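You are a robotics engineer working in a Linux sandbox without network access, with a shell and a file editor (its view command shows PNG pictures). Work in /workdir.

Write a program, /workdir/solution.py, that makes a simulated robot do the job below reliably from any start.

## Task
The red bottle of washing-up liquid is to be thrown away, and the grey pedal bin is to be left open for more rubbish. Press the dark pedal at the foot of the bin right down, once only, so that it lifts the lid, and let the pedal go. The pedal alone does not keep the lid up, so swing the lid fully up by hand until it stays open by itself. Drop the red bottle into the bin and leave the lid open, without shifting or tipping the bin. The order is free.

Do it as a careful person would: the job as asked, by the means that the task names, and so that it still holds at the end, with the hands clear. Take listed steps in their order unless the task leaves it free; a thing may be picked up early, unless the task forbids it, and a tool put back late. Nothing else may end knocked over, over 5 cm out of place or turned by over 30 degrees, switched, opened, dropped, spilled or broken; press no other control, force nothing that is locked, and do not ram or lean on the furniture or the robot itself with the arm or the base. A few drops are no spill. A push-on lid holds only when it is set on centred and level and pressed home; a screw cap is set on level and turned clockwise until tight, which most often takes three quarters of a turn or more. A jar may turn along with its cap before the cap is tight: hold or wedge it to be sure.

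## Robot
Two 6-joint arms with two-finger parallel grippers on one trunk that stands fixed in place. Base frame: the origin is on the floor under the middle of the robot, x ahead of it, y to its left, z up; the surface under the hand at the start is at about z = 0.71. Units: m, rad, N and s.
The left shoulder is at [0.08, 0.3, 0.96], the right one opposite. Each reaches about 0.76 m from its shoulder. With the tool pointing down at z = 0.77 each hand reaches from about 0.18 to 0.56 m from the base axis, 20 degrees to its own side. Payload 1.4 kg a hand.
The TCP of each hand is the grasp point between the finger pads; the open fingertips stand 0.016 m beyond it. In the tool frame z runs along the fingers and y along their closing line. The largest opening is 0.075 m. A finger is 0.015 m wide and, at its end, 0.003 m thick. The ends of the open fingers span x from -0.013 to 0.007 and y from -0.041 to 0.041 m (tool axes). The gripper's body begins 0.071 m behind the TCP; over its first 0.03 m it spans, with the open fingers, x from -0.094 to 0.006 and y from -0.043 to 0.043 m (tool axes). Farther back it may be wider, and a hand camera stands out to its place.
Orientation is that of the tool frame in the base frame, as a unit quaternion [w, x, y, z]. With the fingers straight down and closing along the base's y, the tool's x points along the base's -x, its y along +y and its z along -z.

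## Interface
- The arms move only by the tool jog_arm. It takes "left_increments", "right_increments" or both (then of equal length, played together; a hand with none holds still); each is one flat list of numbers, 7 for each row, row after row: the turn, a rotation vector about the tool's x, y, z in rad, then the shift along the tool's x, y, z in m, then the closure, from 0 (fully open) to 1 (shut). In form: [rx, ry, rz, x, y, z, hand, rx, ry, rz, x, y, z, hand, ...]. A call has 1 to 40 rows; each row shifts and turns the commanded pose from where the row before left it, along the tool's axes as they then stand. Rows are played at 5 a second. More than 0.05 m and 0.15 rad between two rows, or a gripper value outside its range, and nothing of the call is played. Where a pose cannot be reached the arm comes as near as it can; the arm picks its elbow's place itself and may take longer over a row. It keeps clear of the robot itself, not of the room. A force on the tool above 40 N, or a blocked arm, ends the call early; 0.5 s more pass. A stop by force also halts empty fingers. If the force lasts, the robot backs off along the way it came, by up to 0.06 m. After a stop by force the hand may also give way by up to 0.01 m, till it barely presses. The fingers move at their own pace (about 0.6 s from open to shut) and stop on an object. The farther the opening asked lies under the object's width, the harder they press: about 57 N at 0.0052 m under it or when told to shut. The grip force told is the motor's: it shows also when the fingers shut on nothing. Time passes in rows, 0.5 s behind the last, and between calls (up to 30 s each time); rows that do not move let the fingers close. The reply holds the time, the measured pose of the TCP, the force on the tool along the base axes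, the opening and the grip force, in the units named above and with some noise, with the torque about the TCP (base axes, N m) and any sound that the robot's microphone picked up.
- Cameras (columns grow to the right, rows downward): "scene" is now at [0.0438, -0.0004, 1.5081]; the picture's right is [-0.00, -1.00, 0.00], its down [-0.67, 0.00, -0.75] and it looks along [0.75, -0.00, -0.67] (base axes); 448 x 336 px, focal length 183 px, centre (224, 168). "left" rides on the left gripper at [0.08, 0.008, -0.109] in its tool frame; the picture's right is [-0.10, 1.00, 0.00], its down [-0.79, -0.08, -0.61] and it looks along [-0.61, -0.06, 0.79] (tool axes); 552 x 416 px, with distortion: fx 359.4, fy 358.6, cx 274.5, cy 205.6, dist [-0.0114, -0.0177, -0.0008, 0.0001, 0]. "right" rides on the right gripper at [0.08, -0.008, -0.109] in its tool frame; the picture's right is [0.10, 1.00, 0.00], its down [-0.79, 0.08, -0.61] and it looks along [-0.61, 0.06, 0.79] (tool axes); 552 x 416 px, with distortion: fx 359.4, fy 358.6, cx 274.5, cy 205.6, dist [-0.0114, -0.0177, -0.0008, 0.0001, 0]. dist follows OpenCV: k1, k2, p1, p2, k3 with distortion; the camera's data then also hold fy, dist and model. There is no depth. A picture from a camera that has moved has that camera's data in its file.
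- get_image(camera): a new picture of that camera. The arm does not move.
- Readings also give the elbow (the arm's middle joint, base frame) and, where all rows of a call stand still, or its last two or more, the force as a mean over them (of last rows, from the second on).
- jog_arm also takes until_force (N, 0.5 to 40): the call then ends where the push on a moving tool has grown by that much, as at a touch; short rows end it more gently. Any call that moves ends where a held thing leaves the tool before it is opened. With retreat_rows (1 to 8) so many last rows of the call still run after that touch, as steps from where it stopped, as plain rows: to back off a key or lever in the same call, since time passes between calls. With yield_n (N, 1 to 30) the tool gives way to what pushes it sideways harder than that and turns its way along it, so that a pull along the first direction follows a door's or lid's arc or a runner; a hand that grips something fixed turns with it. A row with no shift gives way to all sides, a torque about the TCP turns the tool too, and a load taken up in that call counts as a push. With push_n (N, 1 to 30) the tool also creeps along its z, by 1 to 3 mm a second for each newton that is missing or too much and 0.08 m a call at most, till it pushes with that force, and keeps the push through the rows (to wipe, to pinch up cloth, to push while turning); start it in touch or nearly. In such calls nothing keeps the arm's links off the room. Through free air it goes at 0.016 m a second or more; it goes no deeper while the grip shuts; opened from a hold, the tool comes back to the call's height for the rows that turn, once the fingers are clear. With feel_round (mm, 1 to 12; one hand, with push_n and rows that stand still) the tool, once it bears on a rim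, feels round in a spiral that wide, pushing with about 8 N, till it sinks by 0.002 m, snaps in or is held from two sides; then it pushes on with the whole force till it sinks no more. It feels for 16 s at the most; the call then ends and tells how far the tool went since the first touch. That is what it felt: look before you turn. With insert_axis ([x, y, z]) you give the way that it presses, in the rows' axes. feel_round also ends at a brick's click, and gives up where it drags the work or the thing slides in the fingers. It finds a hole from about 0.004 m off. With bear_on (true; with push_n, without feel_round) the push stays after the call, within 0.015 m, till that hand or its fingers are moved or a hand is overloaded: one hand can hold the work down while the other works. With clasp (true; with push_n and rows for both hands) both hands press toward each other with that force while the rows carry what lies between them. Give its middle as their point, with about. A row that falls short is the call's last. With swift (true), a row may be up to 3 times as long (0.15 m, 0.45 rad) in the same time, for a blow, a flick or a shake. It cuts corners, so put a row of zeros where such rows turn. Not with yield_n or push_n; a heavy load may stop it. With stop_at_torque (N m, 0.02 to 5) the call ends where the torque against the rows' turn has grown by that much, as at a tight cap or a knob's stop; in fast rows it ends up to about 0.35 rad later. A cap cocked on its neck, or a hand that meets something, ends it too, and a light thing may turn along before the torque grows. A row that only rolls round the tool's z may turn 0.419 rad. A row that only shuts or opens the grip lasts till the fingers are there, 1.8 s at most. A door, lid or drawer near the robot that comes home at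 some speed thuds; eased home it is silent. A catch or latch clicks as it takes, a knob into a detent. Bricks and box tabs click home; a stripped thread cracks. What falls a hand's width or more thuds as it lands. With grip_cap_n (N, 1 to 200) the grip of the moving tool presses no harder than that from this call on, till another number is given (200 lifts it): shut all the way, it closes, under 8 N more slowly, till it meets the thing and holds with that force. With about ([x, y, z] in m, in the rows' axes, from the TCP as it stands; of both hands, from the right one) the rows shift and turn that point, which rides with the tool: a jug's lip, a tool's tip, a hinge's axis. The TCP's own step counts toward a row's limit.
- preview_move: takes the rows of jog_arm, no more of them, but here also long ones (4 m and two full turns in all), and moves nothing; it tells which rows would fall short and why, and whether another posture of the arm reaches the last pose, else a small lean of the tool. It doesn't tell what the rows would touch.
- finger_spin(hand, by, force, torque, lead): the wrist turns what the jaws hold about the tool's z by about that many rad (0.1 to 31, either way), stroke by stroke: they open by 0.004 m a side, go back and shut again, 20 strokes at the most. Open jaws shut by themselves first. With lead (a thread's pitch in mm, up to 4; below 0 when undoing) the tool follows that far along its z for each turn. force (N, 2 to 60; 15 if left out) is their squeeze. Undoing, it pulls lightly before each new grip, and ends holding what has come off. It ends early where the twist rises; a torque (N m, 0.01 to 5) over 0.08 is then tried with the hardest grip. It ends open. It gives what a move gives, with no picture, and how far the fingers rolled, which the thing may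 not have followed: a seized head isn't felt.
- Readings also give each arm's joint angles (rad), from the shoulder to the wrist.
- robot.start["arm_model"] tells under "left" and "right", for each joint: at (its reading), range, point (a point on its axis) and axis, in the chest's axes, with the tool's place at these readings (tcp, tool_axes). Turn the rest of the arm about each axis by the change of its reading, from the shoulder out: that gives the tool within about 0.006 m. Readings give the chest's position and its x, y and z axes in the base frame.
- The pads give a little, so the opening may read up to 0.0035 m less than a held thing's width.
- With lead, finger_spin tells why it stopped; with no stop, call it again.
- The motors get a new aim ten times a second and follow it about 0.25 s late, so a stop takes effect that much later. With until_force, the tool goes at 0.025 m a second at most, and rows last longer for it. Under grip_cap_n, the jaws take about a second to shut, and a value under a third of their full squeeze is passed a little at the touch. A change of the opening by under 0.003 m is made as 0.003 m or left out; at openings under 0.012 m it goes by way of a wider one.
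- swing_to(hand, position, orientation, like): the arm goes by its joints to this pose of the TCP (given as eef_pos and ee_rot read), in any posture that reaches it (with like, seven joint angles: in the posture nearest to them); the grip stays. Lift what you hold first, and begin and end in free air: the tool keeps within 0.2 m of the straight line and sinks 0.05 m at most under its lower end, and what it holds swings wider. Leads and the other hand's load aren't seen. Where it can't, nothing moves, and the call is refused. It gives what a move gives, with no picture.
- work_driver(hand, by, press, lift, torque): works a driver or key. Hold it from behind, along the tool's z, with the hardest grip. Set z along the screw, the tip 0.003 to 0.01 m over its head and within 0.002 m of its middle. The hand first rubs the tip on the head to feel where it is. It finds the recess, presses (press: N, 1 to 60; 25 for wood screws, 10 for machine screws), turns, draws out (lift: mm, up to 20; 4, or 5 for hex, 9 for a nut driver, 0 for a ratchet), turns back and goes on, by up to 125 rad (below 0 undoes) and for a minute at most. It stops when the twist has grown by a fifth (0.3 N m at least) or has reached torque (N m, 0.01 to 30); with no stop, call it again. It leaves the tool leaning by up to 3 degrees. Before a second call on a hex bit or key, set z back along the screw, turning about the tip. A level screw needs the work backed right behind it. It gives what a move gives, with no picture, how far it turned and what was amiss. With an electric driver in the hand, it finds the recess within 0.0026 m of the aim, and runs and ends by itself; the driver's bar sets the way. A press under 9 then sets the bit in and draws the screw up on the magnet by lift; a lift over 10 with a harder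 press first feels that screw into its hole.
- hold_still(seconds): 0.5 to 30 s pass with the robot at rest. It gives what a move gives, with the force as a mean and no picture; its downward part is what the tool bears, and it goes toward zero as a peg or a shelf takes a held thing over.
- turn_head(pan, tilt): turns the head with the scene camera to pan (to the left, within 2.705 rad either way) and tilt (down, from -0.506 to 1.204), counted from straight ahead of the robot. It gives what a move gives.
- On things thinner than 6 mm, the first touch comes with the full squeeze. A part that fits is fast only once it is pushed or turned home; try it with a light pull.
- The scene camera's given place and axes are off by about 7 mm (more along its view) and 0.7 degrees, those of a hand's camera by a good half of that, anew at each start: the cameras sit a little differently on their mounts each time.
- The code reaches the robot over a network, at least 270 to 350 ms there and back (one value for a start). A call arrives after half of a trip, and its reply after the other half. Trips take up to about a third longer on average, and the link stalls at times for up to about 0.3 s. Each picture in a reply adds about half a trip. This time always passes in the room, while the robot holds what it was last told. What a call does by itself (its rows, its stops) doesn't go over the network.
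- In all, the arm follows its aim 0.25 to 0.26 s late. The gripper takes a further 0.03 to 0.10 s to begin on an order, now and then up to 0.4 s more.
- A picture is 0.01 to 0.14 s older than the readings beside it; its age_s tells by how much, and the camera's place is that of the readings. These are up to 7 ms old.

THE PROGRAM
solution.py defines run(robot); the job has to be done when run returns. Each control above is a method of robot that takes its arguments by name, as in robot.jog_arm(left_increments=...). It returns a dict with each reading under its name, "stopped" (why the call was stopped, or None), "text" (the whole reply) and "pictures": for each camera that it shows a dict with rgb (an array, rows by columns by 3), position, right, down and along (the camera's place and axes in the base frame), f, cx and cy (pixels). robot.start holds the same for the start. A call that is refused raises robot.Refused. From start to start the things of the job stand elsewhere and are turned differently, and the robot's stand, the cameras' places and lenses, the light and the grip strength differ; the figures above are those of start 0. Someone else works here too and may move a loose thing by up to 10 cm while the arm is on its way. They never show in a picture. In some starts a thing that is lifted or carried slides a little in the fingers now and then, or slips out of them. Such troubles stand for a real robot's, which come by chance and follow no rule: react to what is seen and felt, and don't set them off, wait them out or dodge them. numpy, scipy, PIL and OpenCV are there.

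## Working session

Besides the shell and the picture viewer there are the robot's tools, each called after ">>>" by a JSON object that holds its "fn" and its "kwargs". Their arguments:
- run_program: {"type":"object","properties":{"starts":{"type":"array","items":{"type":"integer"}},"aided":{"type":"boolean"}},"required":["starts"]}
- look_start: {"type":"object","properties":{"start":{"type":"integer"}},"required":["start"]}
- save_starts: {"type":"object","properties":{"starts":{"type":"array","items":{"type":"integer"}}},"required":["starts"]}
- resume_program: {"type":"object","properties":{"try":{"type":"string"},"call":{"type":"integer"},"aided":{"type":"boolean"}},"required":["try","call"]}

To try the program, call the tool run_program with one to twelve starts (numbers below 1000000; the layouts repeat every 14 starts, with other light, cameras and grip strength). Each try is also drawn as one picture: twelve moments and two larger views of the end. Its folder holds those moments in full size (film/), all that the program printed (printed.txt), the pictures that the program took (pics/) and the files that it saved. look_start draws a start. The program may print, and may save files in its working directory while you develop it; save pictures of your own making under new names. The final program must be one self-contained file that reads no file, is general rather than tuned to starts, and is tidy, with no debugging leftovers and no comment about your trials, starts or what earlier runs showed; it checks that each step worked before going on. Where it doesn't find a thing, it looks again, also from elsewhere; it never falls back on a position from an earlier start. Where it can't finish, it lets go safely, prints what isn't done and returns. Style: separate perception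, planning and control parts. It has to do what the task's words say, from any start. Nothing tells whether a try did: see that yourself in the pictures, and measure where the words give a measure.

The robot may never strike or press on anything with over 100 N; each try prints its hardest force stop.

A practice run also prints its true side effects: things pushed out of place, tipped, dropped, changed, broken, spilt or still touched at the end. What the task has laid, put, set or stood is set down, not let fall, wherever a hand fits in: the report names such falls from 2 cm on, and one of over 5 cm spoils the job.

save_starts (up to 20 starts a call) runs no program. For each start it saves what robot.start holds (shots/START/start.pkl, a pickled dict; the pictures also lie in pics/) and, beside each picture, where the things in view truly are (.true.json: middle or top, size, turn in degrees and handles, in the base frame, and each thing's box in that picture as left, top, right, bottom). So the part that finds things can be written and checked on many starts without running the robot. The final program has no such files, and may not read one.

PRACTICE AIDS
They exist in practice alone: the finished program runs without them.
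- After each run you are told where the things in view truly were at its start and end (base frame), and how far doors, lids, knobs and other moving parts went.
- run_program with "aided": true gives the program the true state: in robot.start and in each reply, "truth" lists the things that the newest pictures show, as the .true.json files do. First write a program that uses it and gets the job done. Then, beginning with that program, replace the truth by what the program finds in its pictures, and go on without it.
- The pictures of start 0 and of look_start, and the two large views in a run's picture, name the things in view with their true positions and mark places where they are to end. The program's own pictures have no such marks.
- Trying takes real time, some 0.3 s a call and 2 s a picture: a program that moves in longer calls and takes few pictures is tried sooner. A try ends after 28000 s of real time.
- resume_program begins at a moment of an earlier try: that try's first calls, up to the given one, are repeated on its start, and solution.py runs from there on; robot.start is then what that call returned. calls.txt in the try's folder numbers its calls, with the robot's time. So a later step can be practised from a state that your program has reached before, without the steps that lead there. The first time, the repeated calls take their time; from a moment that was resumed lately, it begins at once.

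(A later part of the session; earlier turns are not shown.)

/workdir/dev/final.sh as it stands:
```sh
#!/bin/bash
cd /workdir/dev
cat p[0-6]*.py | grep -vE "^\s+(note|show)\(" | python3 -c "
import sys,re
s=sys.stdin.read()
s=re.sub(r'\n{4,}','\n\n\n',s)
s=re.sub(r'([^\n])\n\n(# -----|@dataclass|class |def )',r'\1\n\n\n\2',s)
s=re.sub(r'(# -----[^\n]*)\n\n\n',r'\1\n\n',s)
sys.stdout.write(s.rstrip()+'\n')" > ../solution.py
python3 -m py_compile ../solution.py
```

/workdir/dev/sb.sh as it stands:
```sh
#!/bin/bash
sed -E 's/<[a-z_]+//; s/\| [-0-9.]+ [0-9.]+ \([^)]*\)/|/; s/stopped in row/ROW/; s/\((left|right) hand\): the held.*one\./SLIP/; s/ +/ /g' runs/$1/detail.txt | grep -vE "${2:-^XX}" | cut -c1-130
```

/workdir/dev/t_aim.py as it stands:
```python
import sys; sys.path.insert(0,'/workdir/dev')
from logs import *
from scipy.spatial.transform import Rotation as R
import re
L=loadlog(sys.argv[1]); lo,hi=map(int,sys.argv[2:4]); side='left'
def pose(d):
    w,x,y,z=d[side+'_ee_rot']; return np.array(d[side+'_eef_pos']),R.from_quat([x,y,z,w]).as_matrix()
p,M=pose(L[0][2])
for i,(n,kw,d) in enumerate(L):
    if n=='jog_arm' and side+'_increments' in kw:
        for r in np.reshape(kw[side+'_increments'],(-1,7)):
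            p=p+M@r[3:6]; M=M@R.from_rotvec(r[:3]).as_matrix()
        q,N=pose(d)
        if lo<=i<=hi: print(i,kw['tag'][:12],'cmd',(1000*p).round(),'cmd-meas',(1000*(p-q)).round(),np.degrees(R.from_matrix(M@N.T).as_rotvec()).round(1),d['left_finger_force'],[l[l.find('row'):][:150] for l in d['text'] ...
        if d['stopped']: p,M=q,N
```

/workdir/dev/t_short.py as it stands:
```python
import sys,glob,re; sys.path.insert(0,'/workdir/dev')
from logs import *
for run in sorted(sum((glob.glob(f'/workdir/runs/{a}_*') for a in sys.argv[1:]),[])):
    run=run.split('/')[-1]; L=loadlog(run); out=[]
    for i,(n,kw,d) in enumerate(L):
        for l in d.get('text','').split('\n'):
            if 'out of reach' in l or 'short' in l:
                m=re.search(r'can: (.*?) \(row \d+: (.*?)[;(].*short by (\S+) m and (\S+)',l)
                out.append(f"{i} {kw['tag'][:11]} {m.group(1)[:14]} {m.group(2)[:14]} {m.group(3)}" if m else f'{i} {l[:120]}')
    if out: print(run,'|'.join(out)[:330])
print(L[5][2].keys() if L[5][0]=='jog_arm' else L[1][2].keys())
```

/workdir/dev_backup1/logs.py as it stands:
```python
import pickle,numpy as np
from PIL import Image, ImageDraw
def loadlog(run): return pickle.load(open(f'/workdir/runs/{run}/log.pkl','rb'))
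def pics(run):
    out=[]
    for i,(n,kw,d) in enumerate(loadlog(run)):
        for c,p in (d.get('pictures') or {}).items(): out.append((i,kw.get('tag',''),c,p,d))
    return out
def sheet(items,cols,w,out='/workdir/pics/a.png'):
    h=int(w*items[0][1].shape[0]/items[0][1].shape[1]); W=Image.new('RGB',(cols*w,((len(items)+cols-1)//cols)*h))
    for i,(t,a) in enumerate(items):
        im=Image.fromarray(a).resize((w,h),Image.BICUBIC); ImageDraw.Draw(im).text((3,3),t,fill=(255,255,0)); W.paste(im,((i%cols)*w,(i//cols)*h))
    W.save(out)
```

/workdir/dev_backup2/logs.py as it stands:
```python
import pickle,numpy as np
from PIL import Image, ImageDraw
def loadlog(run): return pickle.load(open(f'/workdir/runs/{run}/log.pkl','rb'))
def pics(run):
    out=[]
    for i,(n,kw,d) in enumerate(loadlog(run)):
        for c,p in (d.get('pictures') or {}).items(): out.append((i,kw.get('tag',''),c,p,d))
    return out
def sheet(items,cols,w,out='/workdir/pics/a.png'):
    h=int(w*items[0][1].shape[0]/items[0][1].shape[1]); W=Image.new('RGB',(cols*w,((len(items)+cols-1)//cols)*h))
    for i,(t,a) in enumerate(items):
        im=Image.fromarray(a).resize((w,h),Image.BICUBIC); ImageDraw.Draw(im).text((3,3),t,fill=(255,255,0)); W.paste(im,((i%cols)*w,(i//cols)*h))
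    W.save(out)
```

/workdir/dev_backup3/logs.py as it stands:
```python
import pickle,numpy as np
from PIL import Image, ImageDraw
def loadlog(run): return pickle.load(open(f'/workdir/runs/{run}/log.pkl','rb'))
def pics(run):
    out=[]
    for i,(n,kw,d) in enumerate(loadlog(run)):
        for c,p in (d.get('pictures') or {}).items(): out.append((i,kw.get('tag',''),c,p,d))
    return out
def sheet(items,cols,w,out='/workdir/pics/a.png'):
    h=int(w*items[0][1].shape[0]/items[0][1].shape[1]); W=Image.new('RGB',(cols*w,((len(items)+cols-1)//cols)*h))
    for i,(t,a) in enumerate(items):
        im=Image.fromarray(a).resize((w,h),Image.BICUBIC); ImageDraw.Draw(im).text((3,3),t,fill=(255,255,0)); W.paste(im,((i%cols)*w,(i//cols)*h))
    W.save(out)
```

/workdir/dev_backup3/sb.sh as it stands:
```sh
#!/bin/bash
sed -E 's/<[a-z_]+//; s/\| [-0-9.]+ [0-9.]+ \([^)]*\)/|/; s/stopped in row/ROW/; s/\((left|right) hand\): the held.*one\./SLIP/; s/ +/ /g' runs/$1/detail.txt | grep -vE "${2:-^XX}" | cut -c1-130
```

>>> {"fn": "run_program", "kwargs": {"starts": [84,85,86,87,88,90,92,95], "aided": true}}

```text
start 84: the program ran to its end; ended at 182 s after 85 calls; force stops 0; side effects: none; picture: runs/021_start84/film.png
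truly, at the start (base frame, m): pedal middle [0.4, -0.1, 0.749], turned to -0.0 degrees (shut 0.0, open 6.0); pedal bin lid middle [0.549, -0.1, 1.073], turned to -0.0 degrees (shut 0.0, open 94.0); washing-up liquid middle [0.522, 0.168, 0.822], turned 20.0 degrees; pedal bin middle [0.55, -0.1, 0.882], turned -90.0 degrees; black tin lid middle [0.558, -0.385, 0.727], turned -90.0 degrees; black polish tin middle [0.558, -0.385, 0.719], turned -90.0 degrees; nail brush middle [0.56, -0.495, 0.727], turned -102.0 degrees; right desk drawer middle [0.411, -0.49, 0.615], slid to 0.0 (shut 0.0, open 0.26); sticker middle [0.712, -0.23, 0.71], turned -80.0 degrees; sponge middle [0.558, -0.615, 0.726]; left desk drawer middle [0.411, 0.01, 0.615], slid to 0.0 (shut 0.0, open 0.26); right trainer middle [0.762, 0.139, 0.758], turned -29.0 degrees; yellow toothbrush middle [0.757, -0.114, 0.718], turned 20.0 degrees
truly, at the end (base frame, m): pedal middle [0.4, -0.1, 0.749], turned to -0.0 degrees (shut 0.0, open 6.0); pedal bin lid middle [0.698, -0.1, 1.184], turned to 94.0 degrees (shut 0.0, open 94.0); washing-up liquid middle [0.553, -0.098, 0.759], turned 87.0 degrees; pedal bin middle [0.55, -0.1, 0.882], turned -90.0 degrees; black tin lid middle [0.558, -0.385, 0.727], turned -90.0 degrees; black polish tin middle [0.558, -0.385, 0.719], turned -90.0 degrees; nail brush middle [0.56, -0.495, 0.727], turned -102.0 degrees; right desk drawer middle [0.411, -0.49, 0.615], slid to 0.0 (shut 0.0, open 0.26)
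truly, parts that move: pedal turns from 0 (shut) to 6 (open) degrees: -0 at the start, -0 to 6.5 on the way, -0 at the end; pedal bin lid turns from 0 (shut) to 94 (open) degrees: -0 at the start, -0 to 94 on the way, 94 at the end; right desk drawer slides from 0 (shut) to 260 (open) mm: 0 at the start, 0 to 0 on the way, 0 at the end; left desk drawer slides from 0 (shut) to 260 (open) mm: 0 at the start, 0 to 0 on the way, 0 at the end
stale by [0.049 0.037]
Trouble with the bottle: it is not where it was seen.
The bottle is in the bin and the lid stands open.

start 85: the program ran to its end; ended at 185 s after 84 calls; force stops 0; side effects: none; picture: runs/021_start85/film.png
truly, at the start (base frame, m): pedal middle [0.4, -0.1, 0.749], turned to -0.0 degrees (shut 0.0, open 6.0); pedal bin lid middle [0.549, -0.1, 1.073], turned to -0.0 degrees (shut 0.0, open 94.0); washing-up liquid middle [0.461, 0.228, 0.822], turned -97.0 degrees; pedal bin middle [0.55, -0.1, 0.882], turned -90.0 degrees; black tin lid middle [0.558, -0.385, 0.727], turned -90.0 degrees; black polish tin middle [0.558, -0.385, 0.719], turned -90.0 degrees; nail brush middle [0.56, -0.495, 0.727], turned -102.0 degrees; right desk drawer middle [0.411, -0.49, 0.615], slid to 0.0 (shut 0.0, open 0.26); sticker middle [0.712, -0.23, 0.71], turned -80.0 degrees; sponge middle [0.558, -0.615, 0.726]; left desk drawer middle [0.411, 0.01, 0.615], slid to 0.0 (shut 0.0, open 0.26); right trainer middle [0.762, 0.139, 0.758], turned -29.0 degrees; yellow toothbrush middle [0.757, -0.114, 0.718], turned 20.0 degrees
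truly, at the end (base frame, m): pedal middle [0.4, -0.1, 0.749], turned to -0.0 degrees (shut 0.0, open 6.0); pedal bin lid middle [0.698, -0.1, 1.184], turned to 94.0 degrees (shut 0.0, open 94.0); washing-up liquid middle [0.565, -0.044, 0.849], turned -127.0 degrees; pedal bin middle [0.55, -0.1, 0.882], turned -90.0 degrees; black tin lid middle [0.558, -0.385, 0.727], turned -90.0 degrees; black polish tin middle [0.558, -0.385, 0.719], turned -90.0 degrees; nail brush middle [0.56, -0.495, 0.727], turned -102.0 degrees; right desk drawer middle [0.411, -0.49, 0.615], slid to 0.0 (shut 0.0, open 0.26)
truly, parts that move: pedal turns from 0 (shut) to 6 (open) degrees: -0 at the start, -0 to 6.5 on the way, -0 at the end; pedal bin lid turns from 0 (shut) to 94 (open) degrees: -0 at the start, -0 to 94 on the way, 94 at the end; right desk drawer slides from 0 (shut) to 260 (open) mm: 0 at the start, 0 to 0 on the way, 0 at the end; left desk drawer slides from 0 (shut) to 260 (open) mm: 0 at the start, 0 to 0 on the way, 0 at the end
stale by [ 0.093 -0.004]
Trouble with the bottle: it is not where it was seen.
The bottle is in the bin and the lid stands open.

start 86: the program ran to its end; ended at 176 s after 86 calls; force stops 0; side effects: none; picture: runs/021_start86/film.png
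truly, at the start (base frame, m): pedal middle [0.35, -0.15, 0.749], turned to -0.0 degrees (shut 0.0, open 6.0); pedal bin lid middle [0.499, -0.15, 1.073], turned to -0.0 degrees (shut 0.0, open 94.0); washing-up liquid middle [0.436, 0.067, 0.822], turned 112.0 degrees; pedal bin middle [0.5, -0.15, 0.882], turned -90.0 degrees; nail brush middle [0.51, -0.545, 0.727], turned -102.0 degrees; right desk drawer middle [0.361, -0.54, 0.615], slid to 0.0 (shut 0.0, open 0.26); left desk drawer middle [0.361, -0.04, 0.615], slid to 0.0 (shut 0.0, open 0.26); sticker middle [0.662, -0.28, 0.71], turned -80.0 degrees; right trainer middle [0.712, 0.089, 0.758], turned -29.0 degrees; sponge middle [0.508, -0.665, 0.726]
truly, at the end (base frame, m): pedal middle [0.35, -0.15, 0.749], turned to -0.0 degrees (shut 0.0, open 6.0); pedal bin lid middle [0.648, -0.15, 1.184], turned to 94.0 degrees (shut 0.0, open 94.0); washing-up liquid middle [0.487, -0.143, 0.847], turned 97.0 degrees; pedal bin middle [0.5, -0.15, 0.882], turned -90.0 degrees; black tin lid middle [0.508, -0.435, 0.727], turned -90.0 degrees; black polish tin middle [0.508, -0.435, 0.719], turned -90.0 degrees; nail brush middle [0.51, -0.545, 0.727], turned -102.0 degrees; right desk drawer middle [0.361, -0.54, 0.615], slid to 0.0 (shut 0.0, open 0.26)
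truly, parts that move: pedal turns from 0 (shut) to 6 (open) degrees: -0 at the start, -0 to 6.5 on the way, -0 at the end; pedal bin lid turns from 0 (shut) to 94 (open) degrees: -0 at the start, -0 to 94 on the way, 94 at the end; right desk drawer slides from 0 (shut) to 260 (open) mm: 0 at the start, 0 to 0 on the way, 0 at the end; left desk drawer slides from 0 (shut) to 260 (open) mm: 0 at the start, 0 to 0 on the way, 0 at the end
stale by [0.002 0.06 ]
Trouble with the bottle: it is not where it was seen.
The bottle is in the bin and the lid stands open.

start 87: the program ran to its end; ended at 202 s after 102 calls; force stops 0; side effects: washing up liquid on the floor; picture: runs/021_start87/film.png
truly, at the start (base frame, m): pedal middle [0.495, 0.0, 0.749], turned to -0.0 degrees (shut 0.0, open 6.0); pedal bin lid middle [0.6, -0.105, 1.073], turned to -0.0 degrees (shut 0.0, open 94.0); washing-up liquid middle [0.754, 0.206, 0.822], turned -151.0 degrees; pedal bin middle [0.601, -0.106, 0.882], turned -135.0 degrees; black tin lid middle [0.405, -0.313, 0.727], turned -135.0 degrees; black polish tin middle [0.405, -0.313, 0.719], turned -135.0 degrees; nail brush middle [0.329, -0.392, 0.727], turned -147.0 degrees; sponge middle [0.243, -0.476, 0.726]; sticker middle [0.624, -0.313, 0.71], turned -125.0 degrees; right desk drawer middle [0.227, -0.284, 0.615], slid to 0.0 (shut 0.0, open 0.26); yellow toothbrush middle [0.737, -0.262, 0.718], turned -25.0 degrees; left desk drawer middle [0.581, 0.07, 0.615], slid to 0.0 (shut 0.0, open 0.26)
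truly, at the end (base frame, m): pedal middle [0.495, 0.0, 0.749], turned to -0.0 degrees (shut 0.0, open 6.0); pedal bin lid middle [0.706, -0.211, 1.184], turned to 94.0 degrees (shut 0.0, open 94.0); washing-up liquid middle [0.566, 0.386, 0.025], turned -48.0 degrees; pedal bin middle [0.601, -0.106, 0.882], turned -135.0 degrees; nail brush middle [0.329, -0.392, 0.727], turned -147.0 degrees; black tin lid middle [0.405, -0.313, 0.727], turned -135.0 degrees; sponge middle [0.243, -0.476, 0.726]; black polish tin middle [0.405, -0.313, 0.719], turned -135.0 degrees; bar of soap middle [0.151, -0.575, 0.734], turned -135.0 degrees; right desk drawer middle [0.227, -0.284, 0.615], slid to 0.0 (shut 0.0, open 0.26); soap dish middle [0.151, -0.575, 0.722], turned -135.0 degrees; sticker middle [0.624, -0.313, 0.71], turned -125.0 degrees
truly, parts that move: pedal turns from 0 (shut) to 6 (open) degrees: -0 at the start, -0 to 6.5 on the way, -0 at the end; pedal bin lid turns from 0 (shut) to 94 (open) degrees: -0 at the start, -0 to 94 on the way, 94 at the end; right desk drawer slides from 0 (shut) to 260 (open) mm: 0 at the start, 0 to 0 on the way, 0 at the end; left desk drawer slides from 0 (shut) to 260 (open) mm: 0 at the start, 0 to 0 on the way, 0 at the end
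stale by [-0.071  0.064]
Trouble with the bottle: it is not where it was seen.
Not done: the bottle is not known to be in the bin. The reason: the bottle is not to be seen.

start 88: the program ran to its end; ended at 189 s after 86 calls; force stops 0; side effects: none; picture: runs/021_start88/film.png
truly, at the start (base frame, m): pedal middle [0.4, -0.1, 0.749], turned to -0.0 degrees (shut 0.0, open 6.0); pedal bin lid middle [0.549, -0.1, 1.073], turned to -0.0 degrees (shut 0.0, open 94.0); washing-up liquid middle [0.466, 0.152, 0.822], turned -112.0 degrees; pedal bin middle [0.55, -0.1, 0.882], turned -90.0 degrees; black tin lid middle [0.558, -0.385, 0.727], turned -90.0 degrees; black polish tin middle [0.558, -0.385, 0.719], turned -90.0 degrees; nail brush middle [0.56, -0.495, 0.727], turned -102.0 degrees; right desk drawer middle [0.411, -0.49, 0.615], slid to 0.0 (shut 0.0, open 0.26); sticker middle [0.712, -0.23, 0.71], turned -80.0 degrees; sponge middle [0.558, -0.615, 0.726]; left desk drawer middle [0.411, 0.01, 0.615], slid to 0.0 (shut 0.0, open 0.26); right trainer middle [0.762, 0.139, 0.758], turned -29.0 degrees; yellow toothbrush middle [0.757, -0.114, 0.718], turned 20.0 degrees
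truly, at the end (base frame, m): pedal middle [0.4, -0.1, 0.749], turned to -0.0 degrees (shut 0.0, open 6.0); pedal bin lid middle [0.698, -0.1, 1.184], turned to 94.0 degrees (shut 0.0, open 94.0); washing-up liquid middle [0.495, -0.052, 0.847], turned -134.0 degrees; pedal bin middle [0.55, -0.1, 0.882], turned -90.0 degrees; black tin lid middle [0.558, -0.385, 0.727], turned -90.0 degrees; black polish tin middle [0.558, -0.385, 0.719], turned -90.0 degrees; nail brush middle [0.56, -0.495, 0.727], turned -102.0 degrees; right desk drawer middle [0.411, -0.49, 0.615], slid to 0.0 (shut 0.0, open 0.26)
truly, parts that move: pedal turns from 0 (shut) to 6 (open) degrees: -0 at the start, -0 to 6.5 on the way, -0 at the end; pedal bin lid turns from 0 (shut) to 94 (open) degrees: -0 at the start, -0 to 94 on the way, 94 at the end; right desk drawer slides from 0 (shut) to 260 (open) mm: 0 at the start, 0 to 0 on the way, 0 at the end; left desk drawer slides from 0 (shut) to 260 (open) mm: 0 at the start, 0 to 0 on the way, 0 at the end
stale by [0.064 0.075]
Trouble with the bottle: it is not where it was seen.
The bottle is in the bin and the lid stands open.

start 90: the program ran to its end; ended at 188 s after 84 calls; force stops 0; side effects: none; picture: runs/021_start90/film.png
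truly, at the start (base frame, m): pedal middle [0.495, -0.071, 0.749], turned to -0.0 degrees (shut 0.0, open 6.0); pedal bin lid middle [0.6, -0.176, 1.073], turned to -0.0 degrees (shut 0.0, open 94.0); washing-up liquid middle [0.7, 0.02, 0.822], turned 104.0 degrees; pedal bin middle [0.601, -0.177, 0.882], turned -135.0 degrees; black tin lid middle [0.405, -0.384, 0.727], turned -135.0 degrees; black polish tin middle [0.405, -0.384, 0.719], turned -135.0 degrees; nail brush middle [0.329, -0.463, 0.727], turned -147.0 degrees; right desk drawer middle [0.227, -0.355, 0.615], slid to 0.0 (shut 0.0, open 0.26); sponge middle [0.243, -0.547, 0.726]; sticker middle [0.624, -0.383, 0.71], turned -125.0 degrees; bar of soap middle [0.151, -0.646, 0.734], turned -135.0 degrees; soap dish middle [0.151, -0.646, 0.722], turned -135.0 degrees; left desk drawer middle [0.581, -0.001, 0.615], slid to 0.0 (shut 0.0, open 0.26)
truly, at the end (base frame, m): pedal middle [0.495, -0.071, 0.749], turned to -0.0 degrees (shut 0.0, open 6.0); pedal bin lid middle [0.706, -0.282, 1.184], turned to 94.0 degrees (shut 0.0, open 94.0); washing-up liquid middle [0.599, -0.174, 0.759], turned 155.0 degrees; pedal bin middle [0.601, -0.177, 0.882], turned -135.0 degrees; nail brush middle [0.329, -0.463, 0.727], turned -147.0 degrees; black tin lid middle [0.405, -0.384, 0.727], turned -135.0 degrees; black polish tin middle [0.405, -0.384, 0.719], turned -135.0 degrees; sponge middle [0.243, -0.547, 0.726]; right desk drawer middle [0.227, -0.355, 0.615], slid to 0.0 (shut 0.0, open 0.26); bar of soap middle [0.151, -0.646, 0.734], turned -135.0 degrees; soap dish middle [0.151, -0.646, 0.722], turned -135.0 degrees; sticker middle [0.624, -0.383, 0.71], turned -125.0 degrees
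truly, parts that move: pedal turns from 0 (shut) to 6 (open) degrees: -0 at the start, -0 to 6.5 on the way, -0 at the end; pedal bin lid turns from 0 (shut) to 94 (open) degrees: -0 at the start, -0 to 94 on the way, 94 at the end; right desk drawer slides from 0 (shut) to 260 (open) mm: 0 at the start, 0 to 0 on the way, 0 at the end; left desk drawer slides from 0 (shut) to 260 (open) mm: 0 at the start, 0 to 0 on the way, 0 at the end
stale by [0.071 0.038]
Trouble with the bottle: it is not where it was seen.
The bottle is in the bin and the lid stands open.

start 92: the program ran to its end; ended at 186 s after 84 calls; force stops 0; side effects: none; picture: runs/021_start92/film.png
truly, at the start (base frame, m): pedal middle [0.4, -0.1, 0.749], turned to -0.0 degrees (shut 0.0, open 6.0); pedal bin lid middle [0.549, -0.1, 1.073], turned to -0.0 degrees (shut 0.0, open 94.0); washing-up liquid middle [0.526, 0.187, 0.822], turned 154.0 degrees; pedal bin middle [0.55, -0.1, 0.882], turned -90.0 degrees; black tin lid middle [0.558, -0.385, 0.727], turned -90.0 degrees; black polish tin middle [0.558, -0.385, 0.719], turned -90.0 degrees; nail brush middle [0.56, -0.495, 0.727], turned -102.0 degrees; right desk drawer middle [0.411, -0.49, 0.615], slid to 0.0 (shut 0.0, open 0.26); sticker middle [0.712, -0.23, 0.71], turned -80.0 degrees; sponge middle [0.558, -0.615, 0.726]; left desk drawer middle [0.411, 0.01, 0.615], slid to 0.0 (shut 0.0, open 0.26); right trainer middle [0.762, 0.139, 0.758], turned -29.0 degrees; yellow toothbrush middle [0.757, -0.114, 0.718], turned 20.0 degrees
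truly, at the end (base frame, m): pedal middle [0.4, -0.1, 0.749], turned to -0.0 degrees (shut 0.0, open 6.0); pedal bin lid middle [0.698, -0.1, 1.184], turned to 94.0 degrees (shut 0.0, open 94.0); washing-up liquid middle [0.551, -0.098, 0.759], turned 109.0 degrees; pedal bin middle [0.55, -0.1, 0.882], turned -90.0 degrees; black tin lid middle [0.558, -0.385, 0.727], turned -90.0 degrees; black polish tin middle [0.558, -0.385, 0.719], turned -90.0 degrees; nail brush middle [0.56, -0.495, 0.727], turned -102.0 degrees; right desk drawer middle [0.411, -0.49, 0.615], slid to 0.0 (shut 0.0, open 0.26)
truly, parts that move: pedal turns from 0 (shut) to 6 (open) degrees: -0 at the start, -0 to 6.5 on the way, -0 at the end; pedal bin lid turns from 0 (shut) to 94 (open) degrees: -0 at the start, -0 to 94 on the way, 94 at the end; right desk drawer slides from 0 (shut) to 260 (open) mm: 0 at the start, 0 to 0 on the way, 0 at the end; left desk drawer slides from 0 (shut) to 260 (open) mm: 0 at the start, 0 to 0 on the way, 0 at the end
stale by [-0.003  0.036]
Trouble with the bottle: it is not where it was seen.
The bottle is in the bin and the lid stands open.

start 95: the program ran to its end; ended at 194 s after 85 calls; force stops 0; side effects: none; picture: runs/021_start95/film.png
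truly, at the start (base frame, m): pedal middle [0.392, -0.071, 0.749], turned to -0.0 degrees (shut 0.0, open 6.0); pedal bin lid middle [0.539, -0.095, 1.073], turned to -0.0 degrees (shut 0.0, open 94.0); washing-up liquid middle [0.512, 0.191, 0.822], turned -26.0 degrees; pedal bin middle [0.54, -0.095, 0.882], turned -99.0 degrees; black tin lid middle [0.608, -0.335, 0.727], turned -90.0 degrees; black polish tin middle [0.608, -0.335, 0.719], turned -90.0 degrees; nail brush middle [0.61, -0.445, 0.727], turned -102.0 degrees; right desk drawer middle [0.461, -0.44, 0.615], slid to 0.0 (shut 0.0, open 0.26); left desk drawer middle [0.461, 0.06, 0.615], slid to 0.0 (shut 0.0, open 0.26); sponge middle [0.608, -0.565, 0.726]; sticker middle [0.762, -0.18, 0.71], turned -80.0 degrees; right trainer middle [0.812, 0.189, 0.758], turned -29.0 degrees
truly, at the end (base frame, m): pedal middle [0.392, -0.071, 0.749], turned to -0.0 degrees (shut 0.0, open 6.0); pedal bin lid middle [0.686, -0.119, 1.184], turned to 94.0 degrees (shut 0.0, open 94.0); washing-up liquid middle [0.535, -0.023, 0.846], turned -25.0 degrees; pedal bin middle [0.54, -0.095, 0.882], turned -99.0 degrees; black tin lid middle [0.608, -0.335, 0.727], turned -90.0 degrees; right desk drawer middle [0.461, -0.44, 0.615], slid to 0.0 (shut 0.0, open 0.26); black polish tin middle [0.608, -0.335, 0.719], turned -90.0 degrees; nail brush middle [0.61, -0.445, 0.727], turned -102.0 degrees
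truly, parts that move: pedal turns from 0 (shut) to 6 (open) degrees: -0 at the start, -0 to 6.5 on the way, -0 at the end; pedal bin lid turns from 0 (shut) to 94 (open) degrees: -0 at the start, -0 to 94 on the way, 94 at the end; right desk drawer slides from 0 (shut) to 260 (open) mm: 0 at the start, 0 to 0 on the way, 0 at the end; left desk drawer slides from 0 (shut) to 260 (open) mm: 0 at the start, 0 to 0 on the way, 0 at the end
stale by [-0.042  0.061]
Trouble with the bottle: it is not where it was seen.
The bottle is in the bin and the lid stands open.
```

```bash
cd /workdir && dev/final.sh && cmp solution.py keep/solution_v1_unaided12.py && echo clean; dev/sb.sh 021_start87 | awk '$1>=47 && $1<=82' | sed -E 's/_bottle//' | cut -c1-128
```

```text
clean
 47 lid [ 0.591 -0.108 -45.249 95.206] 130 [0.8 0.71 0.32 0.53 0.56] [-0. -0.1 -0.1 0.2 0. -0. ]
 48 bottle [ 0.747 0.204 0.912 114.483 0.614] 29 [0.5 0.72 0.76 0.71] [ 0. -0. 0.5 0.2 0. -0. ]
49 travel r 97.2 273,-332,980 miss -3,2,0 off 0,0,0 L0.0 F 4,0,1 w 0 | ('754,206,822', 0) 
50 release_pedal l 99.9 468,14,799 miss 3,-2,9 off -14,7,0 L0.0 F 0,0,-4 w 0 | ('754,206,822', 0) 
 51 bottle [ 0.746 0.204 0.912 115.878 0.631] 30 [0.58 0.74 0.76 0.7 ] [ 0. -0. 0.5 0.2 0. -0. ]
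52 travel l 107.4 274,330,980 miss -4,0,0 off -6,-11,10 L0.0 F 2,0,0 w 0 | ('754,206,822', 0) 
 53 lid [ 0.591 -0.108 -44.898 95.489] 206 [0.85 0.71 0.79 0.79 0.69] [-0.1 0.2 0.6 0.2 0. 0. ]
 54 bottle [ 0.746 0.204 0.912 117.169 0.568] 30 [0.59 0.73 0.77 0.69] [ 0. -0. 0.5 0.2 0. -0. ]
55 grip l 111.7 273,330,980 miss -3,0,0 off -6,-11,10 L0.0 F 4,0,2 w 75 | ('754,206,822', 0) 
56 travel l 115.6 580,275,927 miss -2,-2,-5 off -12,-11,0 L0.0 F 3,2,1 w 75 | ('754,206,822', 0) 
 57 cap [ 0.728 0.235 0.912 121.761 0.15 ] 52 [0.88 0.71 0.85] [-28.2 -3.6 -0.5 -1. -0.5 4.9]
58 let_go l 118.7 580,275,927 miss -2,-2,-5 off -12,-11,0 L0.0 F 0,0,2 w 75 | ('754,206,822', 0) 
59 let_go l 120.6 580,275,927 miss -2,-2,-5 off -12,-11,0 L0.0 F 0,1,2 w 75 | ('754,206,822', 0) 
60 back_off l 124.0 506,278,1026 miss -1,1,8 off -12,-11,0 L0.0 F 1,-1,-2 w 75 | ('754,206,822', 0) 
 61 bottle [ 0.746 0.204 0.912 115.747 0.591] 30 [0.57 0.74 0.76 0.69] [ 0. -0. 0.5 0.2 0. -0. ]
62 travel l 129.3 269,328,974 miss 1,2,6 off -6,-11,10 L0.0 F 0,-1,-1 w 75 | ('754,206,822', 0) 
 63 bottle [ 0.746 0.204 0.912 116.397 0.536] 30 [0.54 0.74 0.77 0.7 ] [ 0. -0. 0.5 0.2 0. -0. ]
64 grip l 132.3 269,328,974 miss 1,2,6 off -6,-11,10 L0.0 F -1,-1,-2 w 75 | ('754,206,822', 0) 
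65 travel l 136.5 647,216,921 miss 3,1,1 off -13,-9,0 L0.0 F -8,1,1 w 75 | ('754,206,822', 0) 
 66 cap [ 0.752 0.199 0.912 122.537 0.141] 75 [0.92 0.79 0.84] [-15.9 -10.5 -5.1 -1.1 -0.8 1.2]
67 grip l 140.5 699,207,923 miss 0,0,-1 off -14,-8,-2 L0.0 F -8,1,0 w 75 | ('754,206,822', 0) 
 68 cap [ 0.752 0.201 0.912 117.934 0.394] 88 [0.91 0.81 0.86] [-17.6 -9.5 -6.9 -1.3 -1. 1.5]
69 grip l 144.4 727,204,913 miss 0,0,-1 off -16,-6,-3 L0.0 F -9,2,0 w 75 | ('754,206,822', 0) 
 70 cap [ 0.751 0.201 0.912 118.017 0.163] 102 [0.92 0.84 0.81] [-19.3 -8.5 -12.8 -1.5 -2.6 1.6]
71 grip l 148.1 754,201,902 miss 1,0,0 off -16,-5,-3 L0.0 F -12,2,0 w 75 | ('754,206,822', 0) 
 72 cap [ 0.751 0.203 0.912 115.768 0.428] 115 [0.85 0.8 0.77] [-21.2 -7.9 -14.6 -1.4 -3.3 1.8]
73 grip l 151.8 753,202,901 miss 1,0,1 off -16,-4,-3 L0.0 F -10,0,0 w 75 | ('754,206,822', 0) 
74 grip l 153.3 754,202,901 miss 0,1,1 off -16,-4,-3 L0.0 F 0,0,1 w 29 | ('754,207,823', 0) 
75 lift l 156.5 757,201,905 miss -3,1,-3 off -16,-4,-3 L-6.2 F -11,1,-6 w 29 | ('756,206,823', 1) 
76 lift l 160.5 755,201,992 miss -2,2,-15 off -16,-4,-4 L-6.2 F -7,1,-4 w 29 | ('756,206,896', 1) 
77 travel l 166.4 681,203,1298 miss -7,-2,14 off -12,-4,-11 L-6.2 F 15,-3,10 w 29 | ('708,203,1225', 21) 
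 78 bin [ 0.591 -0.109 -44.793] 209 [0.85 0.73 0.79 0.8 0.71] [ 0. -0. 0.6 0.2 0. -0. ]
79 bring_into_bin l 169.7 676,201,1309 miss -2,0,3 off -12,-4,-11 L-6.2 F 10,-1,3 w 29 | ('703,201,1235', 21) 
80 bring_into_bin l 171.3 670,190,1318 miss -102,-280,-6 off -12,-4,-12 L-6.2 F 11,0,4 w 29 | ('696,190,1244', 21) 
81 bring_into_bin l 173.4 666,175,1319 miss -83,-277,-107 off -12,-4,-12 L-6.2 F 4,0,-4 w 29 | ('692,174,1245', 20) 
82 let_go l 174.8 658,177,1356 miss 8,-2,-37 off -10,-4,-13 L-6.2 F 12,-2,9 w 75 | ('625,392,728', 97) thud
```

View /workdir/runs/021_start87/film.png

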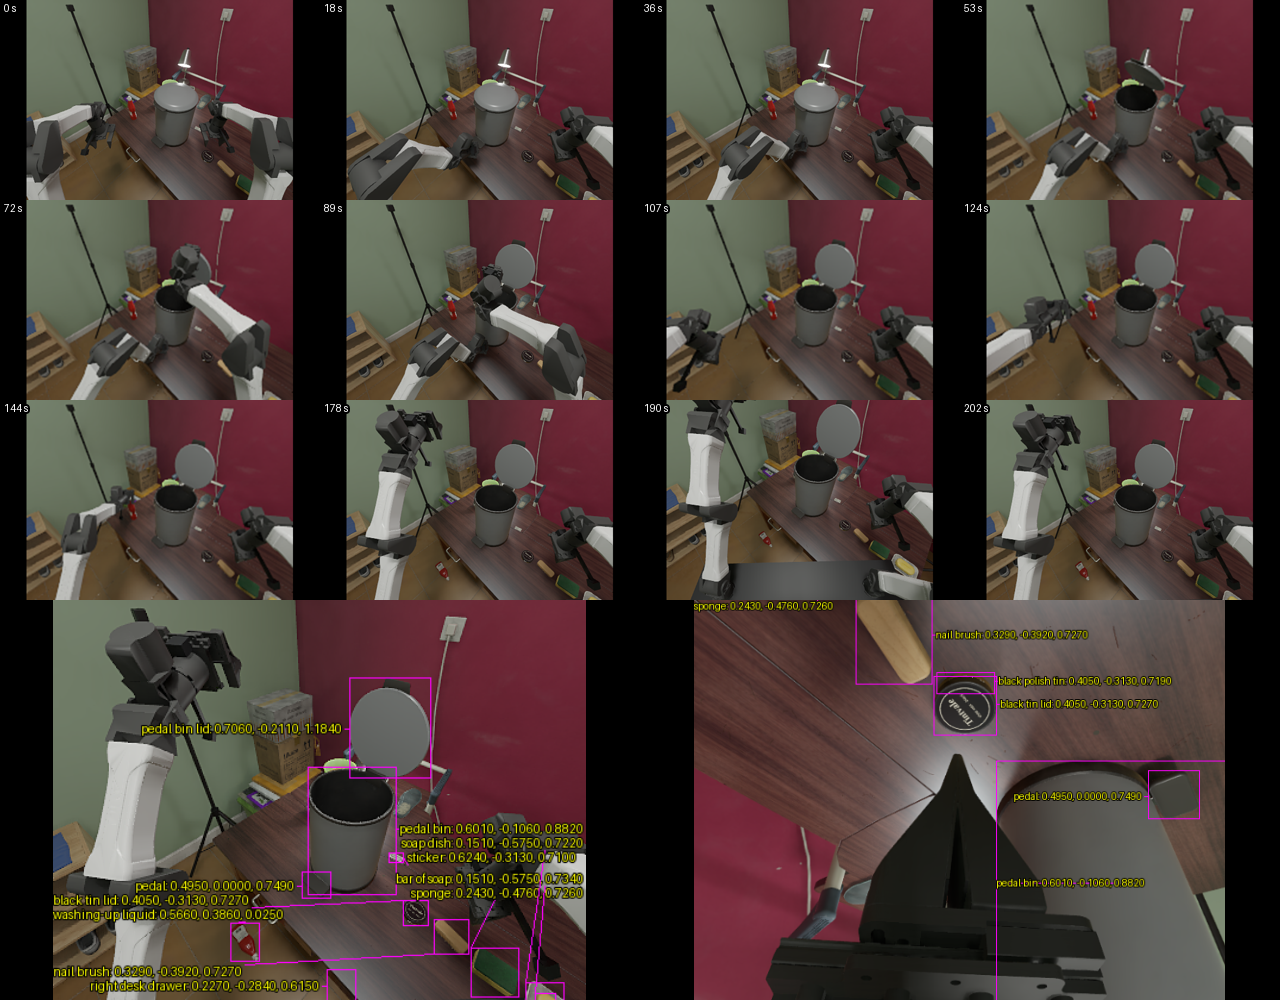

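```bash
cd /workdir; wc -l dev/p*.py solution.py; python3 dev/t_aim.py 021_start87 74 92; python3 dev/t_short.py 021; cat runs/021_start87/calls.txt | sed -n 70,100p
```

```text
    59 dev/p0_head.py
   101 dev/p1_shapes.py
   264 dev/p2_see.py
   119 dev/p3_arm.py
   297 dev/p4_plan.py
   187 dev/p5_ctl.py
   334 dev/p6_job.py
  1355 solution.py
  2716 total
74 grip_bottle< cmd [770. 205. 897.] cmd-meas [-1. -0. -8.] [-0.1  0.7 -0.1] 52.8 []
75 lift_bottle< cmd [789. 203. 985.] cmd-meas [17. -2. 77.] [ -1.4 -11.2  -0.2] 53.5 []
76 lift_bottle< cmd [ 783.  204. 1061.] cmd-meas [12. -1. 66.] [-1.3 -9.9 -0. ] 53.3 []
77 travel<bring cmd [ 651.  210. 1405.] cmd-meas [-42.   3.  95.] [ -2.3 -15.4  -0.2] 53.6 []
79 bring_into_b cmd [ 641.  209. 1418.] cmd-meas [-47.   4.  97.] [ -2.2 -16.1  -0.2] 52.8 []
80 bring_into_b cmd [ 541.  -66. 1421.] cmd-meas [-140. -261.   91.] [ -6.1 -14.2 -27.4] 53.6 ['row 4 (row 4: joint 3 at its end (1 is at the shoulder); short by 0.008 m and 0.017 rad)']
81 bring_into_b cmd [ 351. -298. 1318.] cmd-meas [-327. -477.  -13.] [ -1.   -2.8 -53.4] 53.1 ['row 5 (row 5: joint 3 at its end (1 is at the shoulder); short by 0.01 m and 0.017 rad)']
82 let_go<throw cmd [ 351. -298. 1318.] cmd-meas [-318. -478.  -51.] [  3.7   3.4 -53.3] 0.1 []
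84 back_off<thr cmd [ 321. -235. 1372.] cmd-meas [-329. -419.  -23.] [  5.2   5.6 -53.2] 0.1 ['row 3 (row 3: joint 3 at its end (1 is at the shoulder); short by 0.012 m and 0.0 rad)']
86 travel<withd cmd [ 205.  200. 1000.] cmd-meas [-446.   13. -381.] [ 60.1  92.7 -26.3] 0.0 ['row 4 (row 4: joint 3 at its end (1 is at the shoulder); short by 0.017 m and 0.052 rad)']
021_start87 80 bring_into_ row 4 joint 3 at its 0.008|81 bring_into_ row 5 joint 3 at its 0.01|84 back_off<th row 3 joint 3 at its 0.012|86 travel<with row 4 joint 3 at its 0.017|100 travel<with row 4 joint 3 at its 0.017
021_start90 77 bring_into_ row 15 the arm is str 0.008|78 bring_into_ row 7 the arm is str 0.008
021_start92 76 bring_into_ row 18 the arm is str 0.007
dict_keys(['stopped', 'text', 't', 'left_eef_pos', 'left_ee_rot', 'left_ft_force', 'left_ft_torque', 'left_width', 'left_finger_force', 'left_joint angles', 'left_elbow', 'right_eef_pos', 'right_ee_rot', 'right_ft_force', 'right_ft_torque', 'right_width', 'right_finger_force', 'right_joint angles', 'right_elbow', "left joints allow a turn about the tool's z of", 'chest position', 'chest axes', 'head pan, tilt', 'truth', 'pictures'])
70 144.8 s get_image
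71 148.1 s jog_arm
72 148.4 s get_image
73 151.8 s jog_arm
74 153.3 s jog_arm
75 156.5 s jog_arm
76 160.5 s jog_arm
77 166.4 s jog_arm
78 166.7 s get_image
79 169.7 s jog_arm
80 171.3 s jog_arm
81 173.4 s jog_arm
82 174.8 s jog_arm
83 176.7 s hold_still
84 178.1 s jog_arm
85 178.5 s get_image
86 181.0 s jog_arm
87 181.3 s get_image
88 183.9 s turn_head
89 184.2 s get_image
90 186.8 s turn_head
91 187.1 s get_image
92 189.7 s turn_head
93 190.0 s get_image
94 192.7 s turn_head
95 193.1 s get_image
96 193.7 s get_image
97 194.3 s get_image
98 196.1 s turn_head
99 196.4 s get_image
100 199.1 s jog_arm
```

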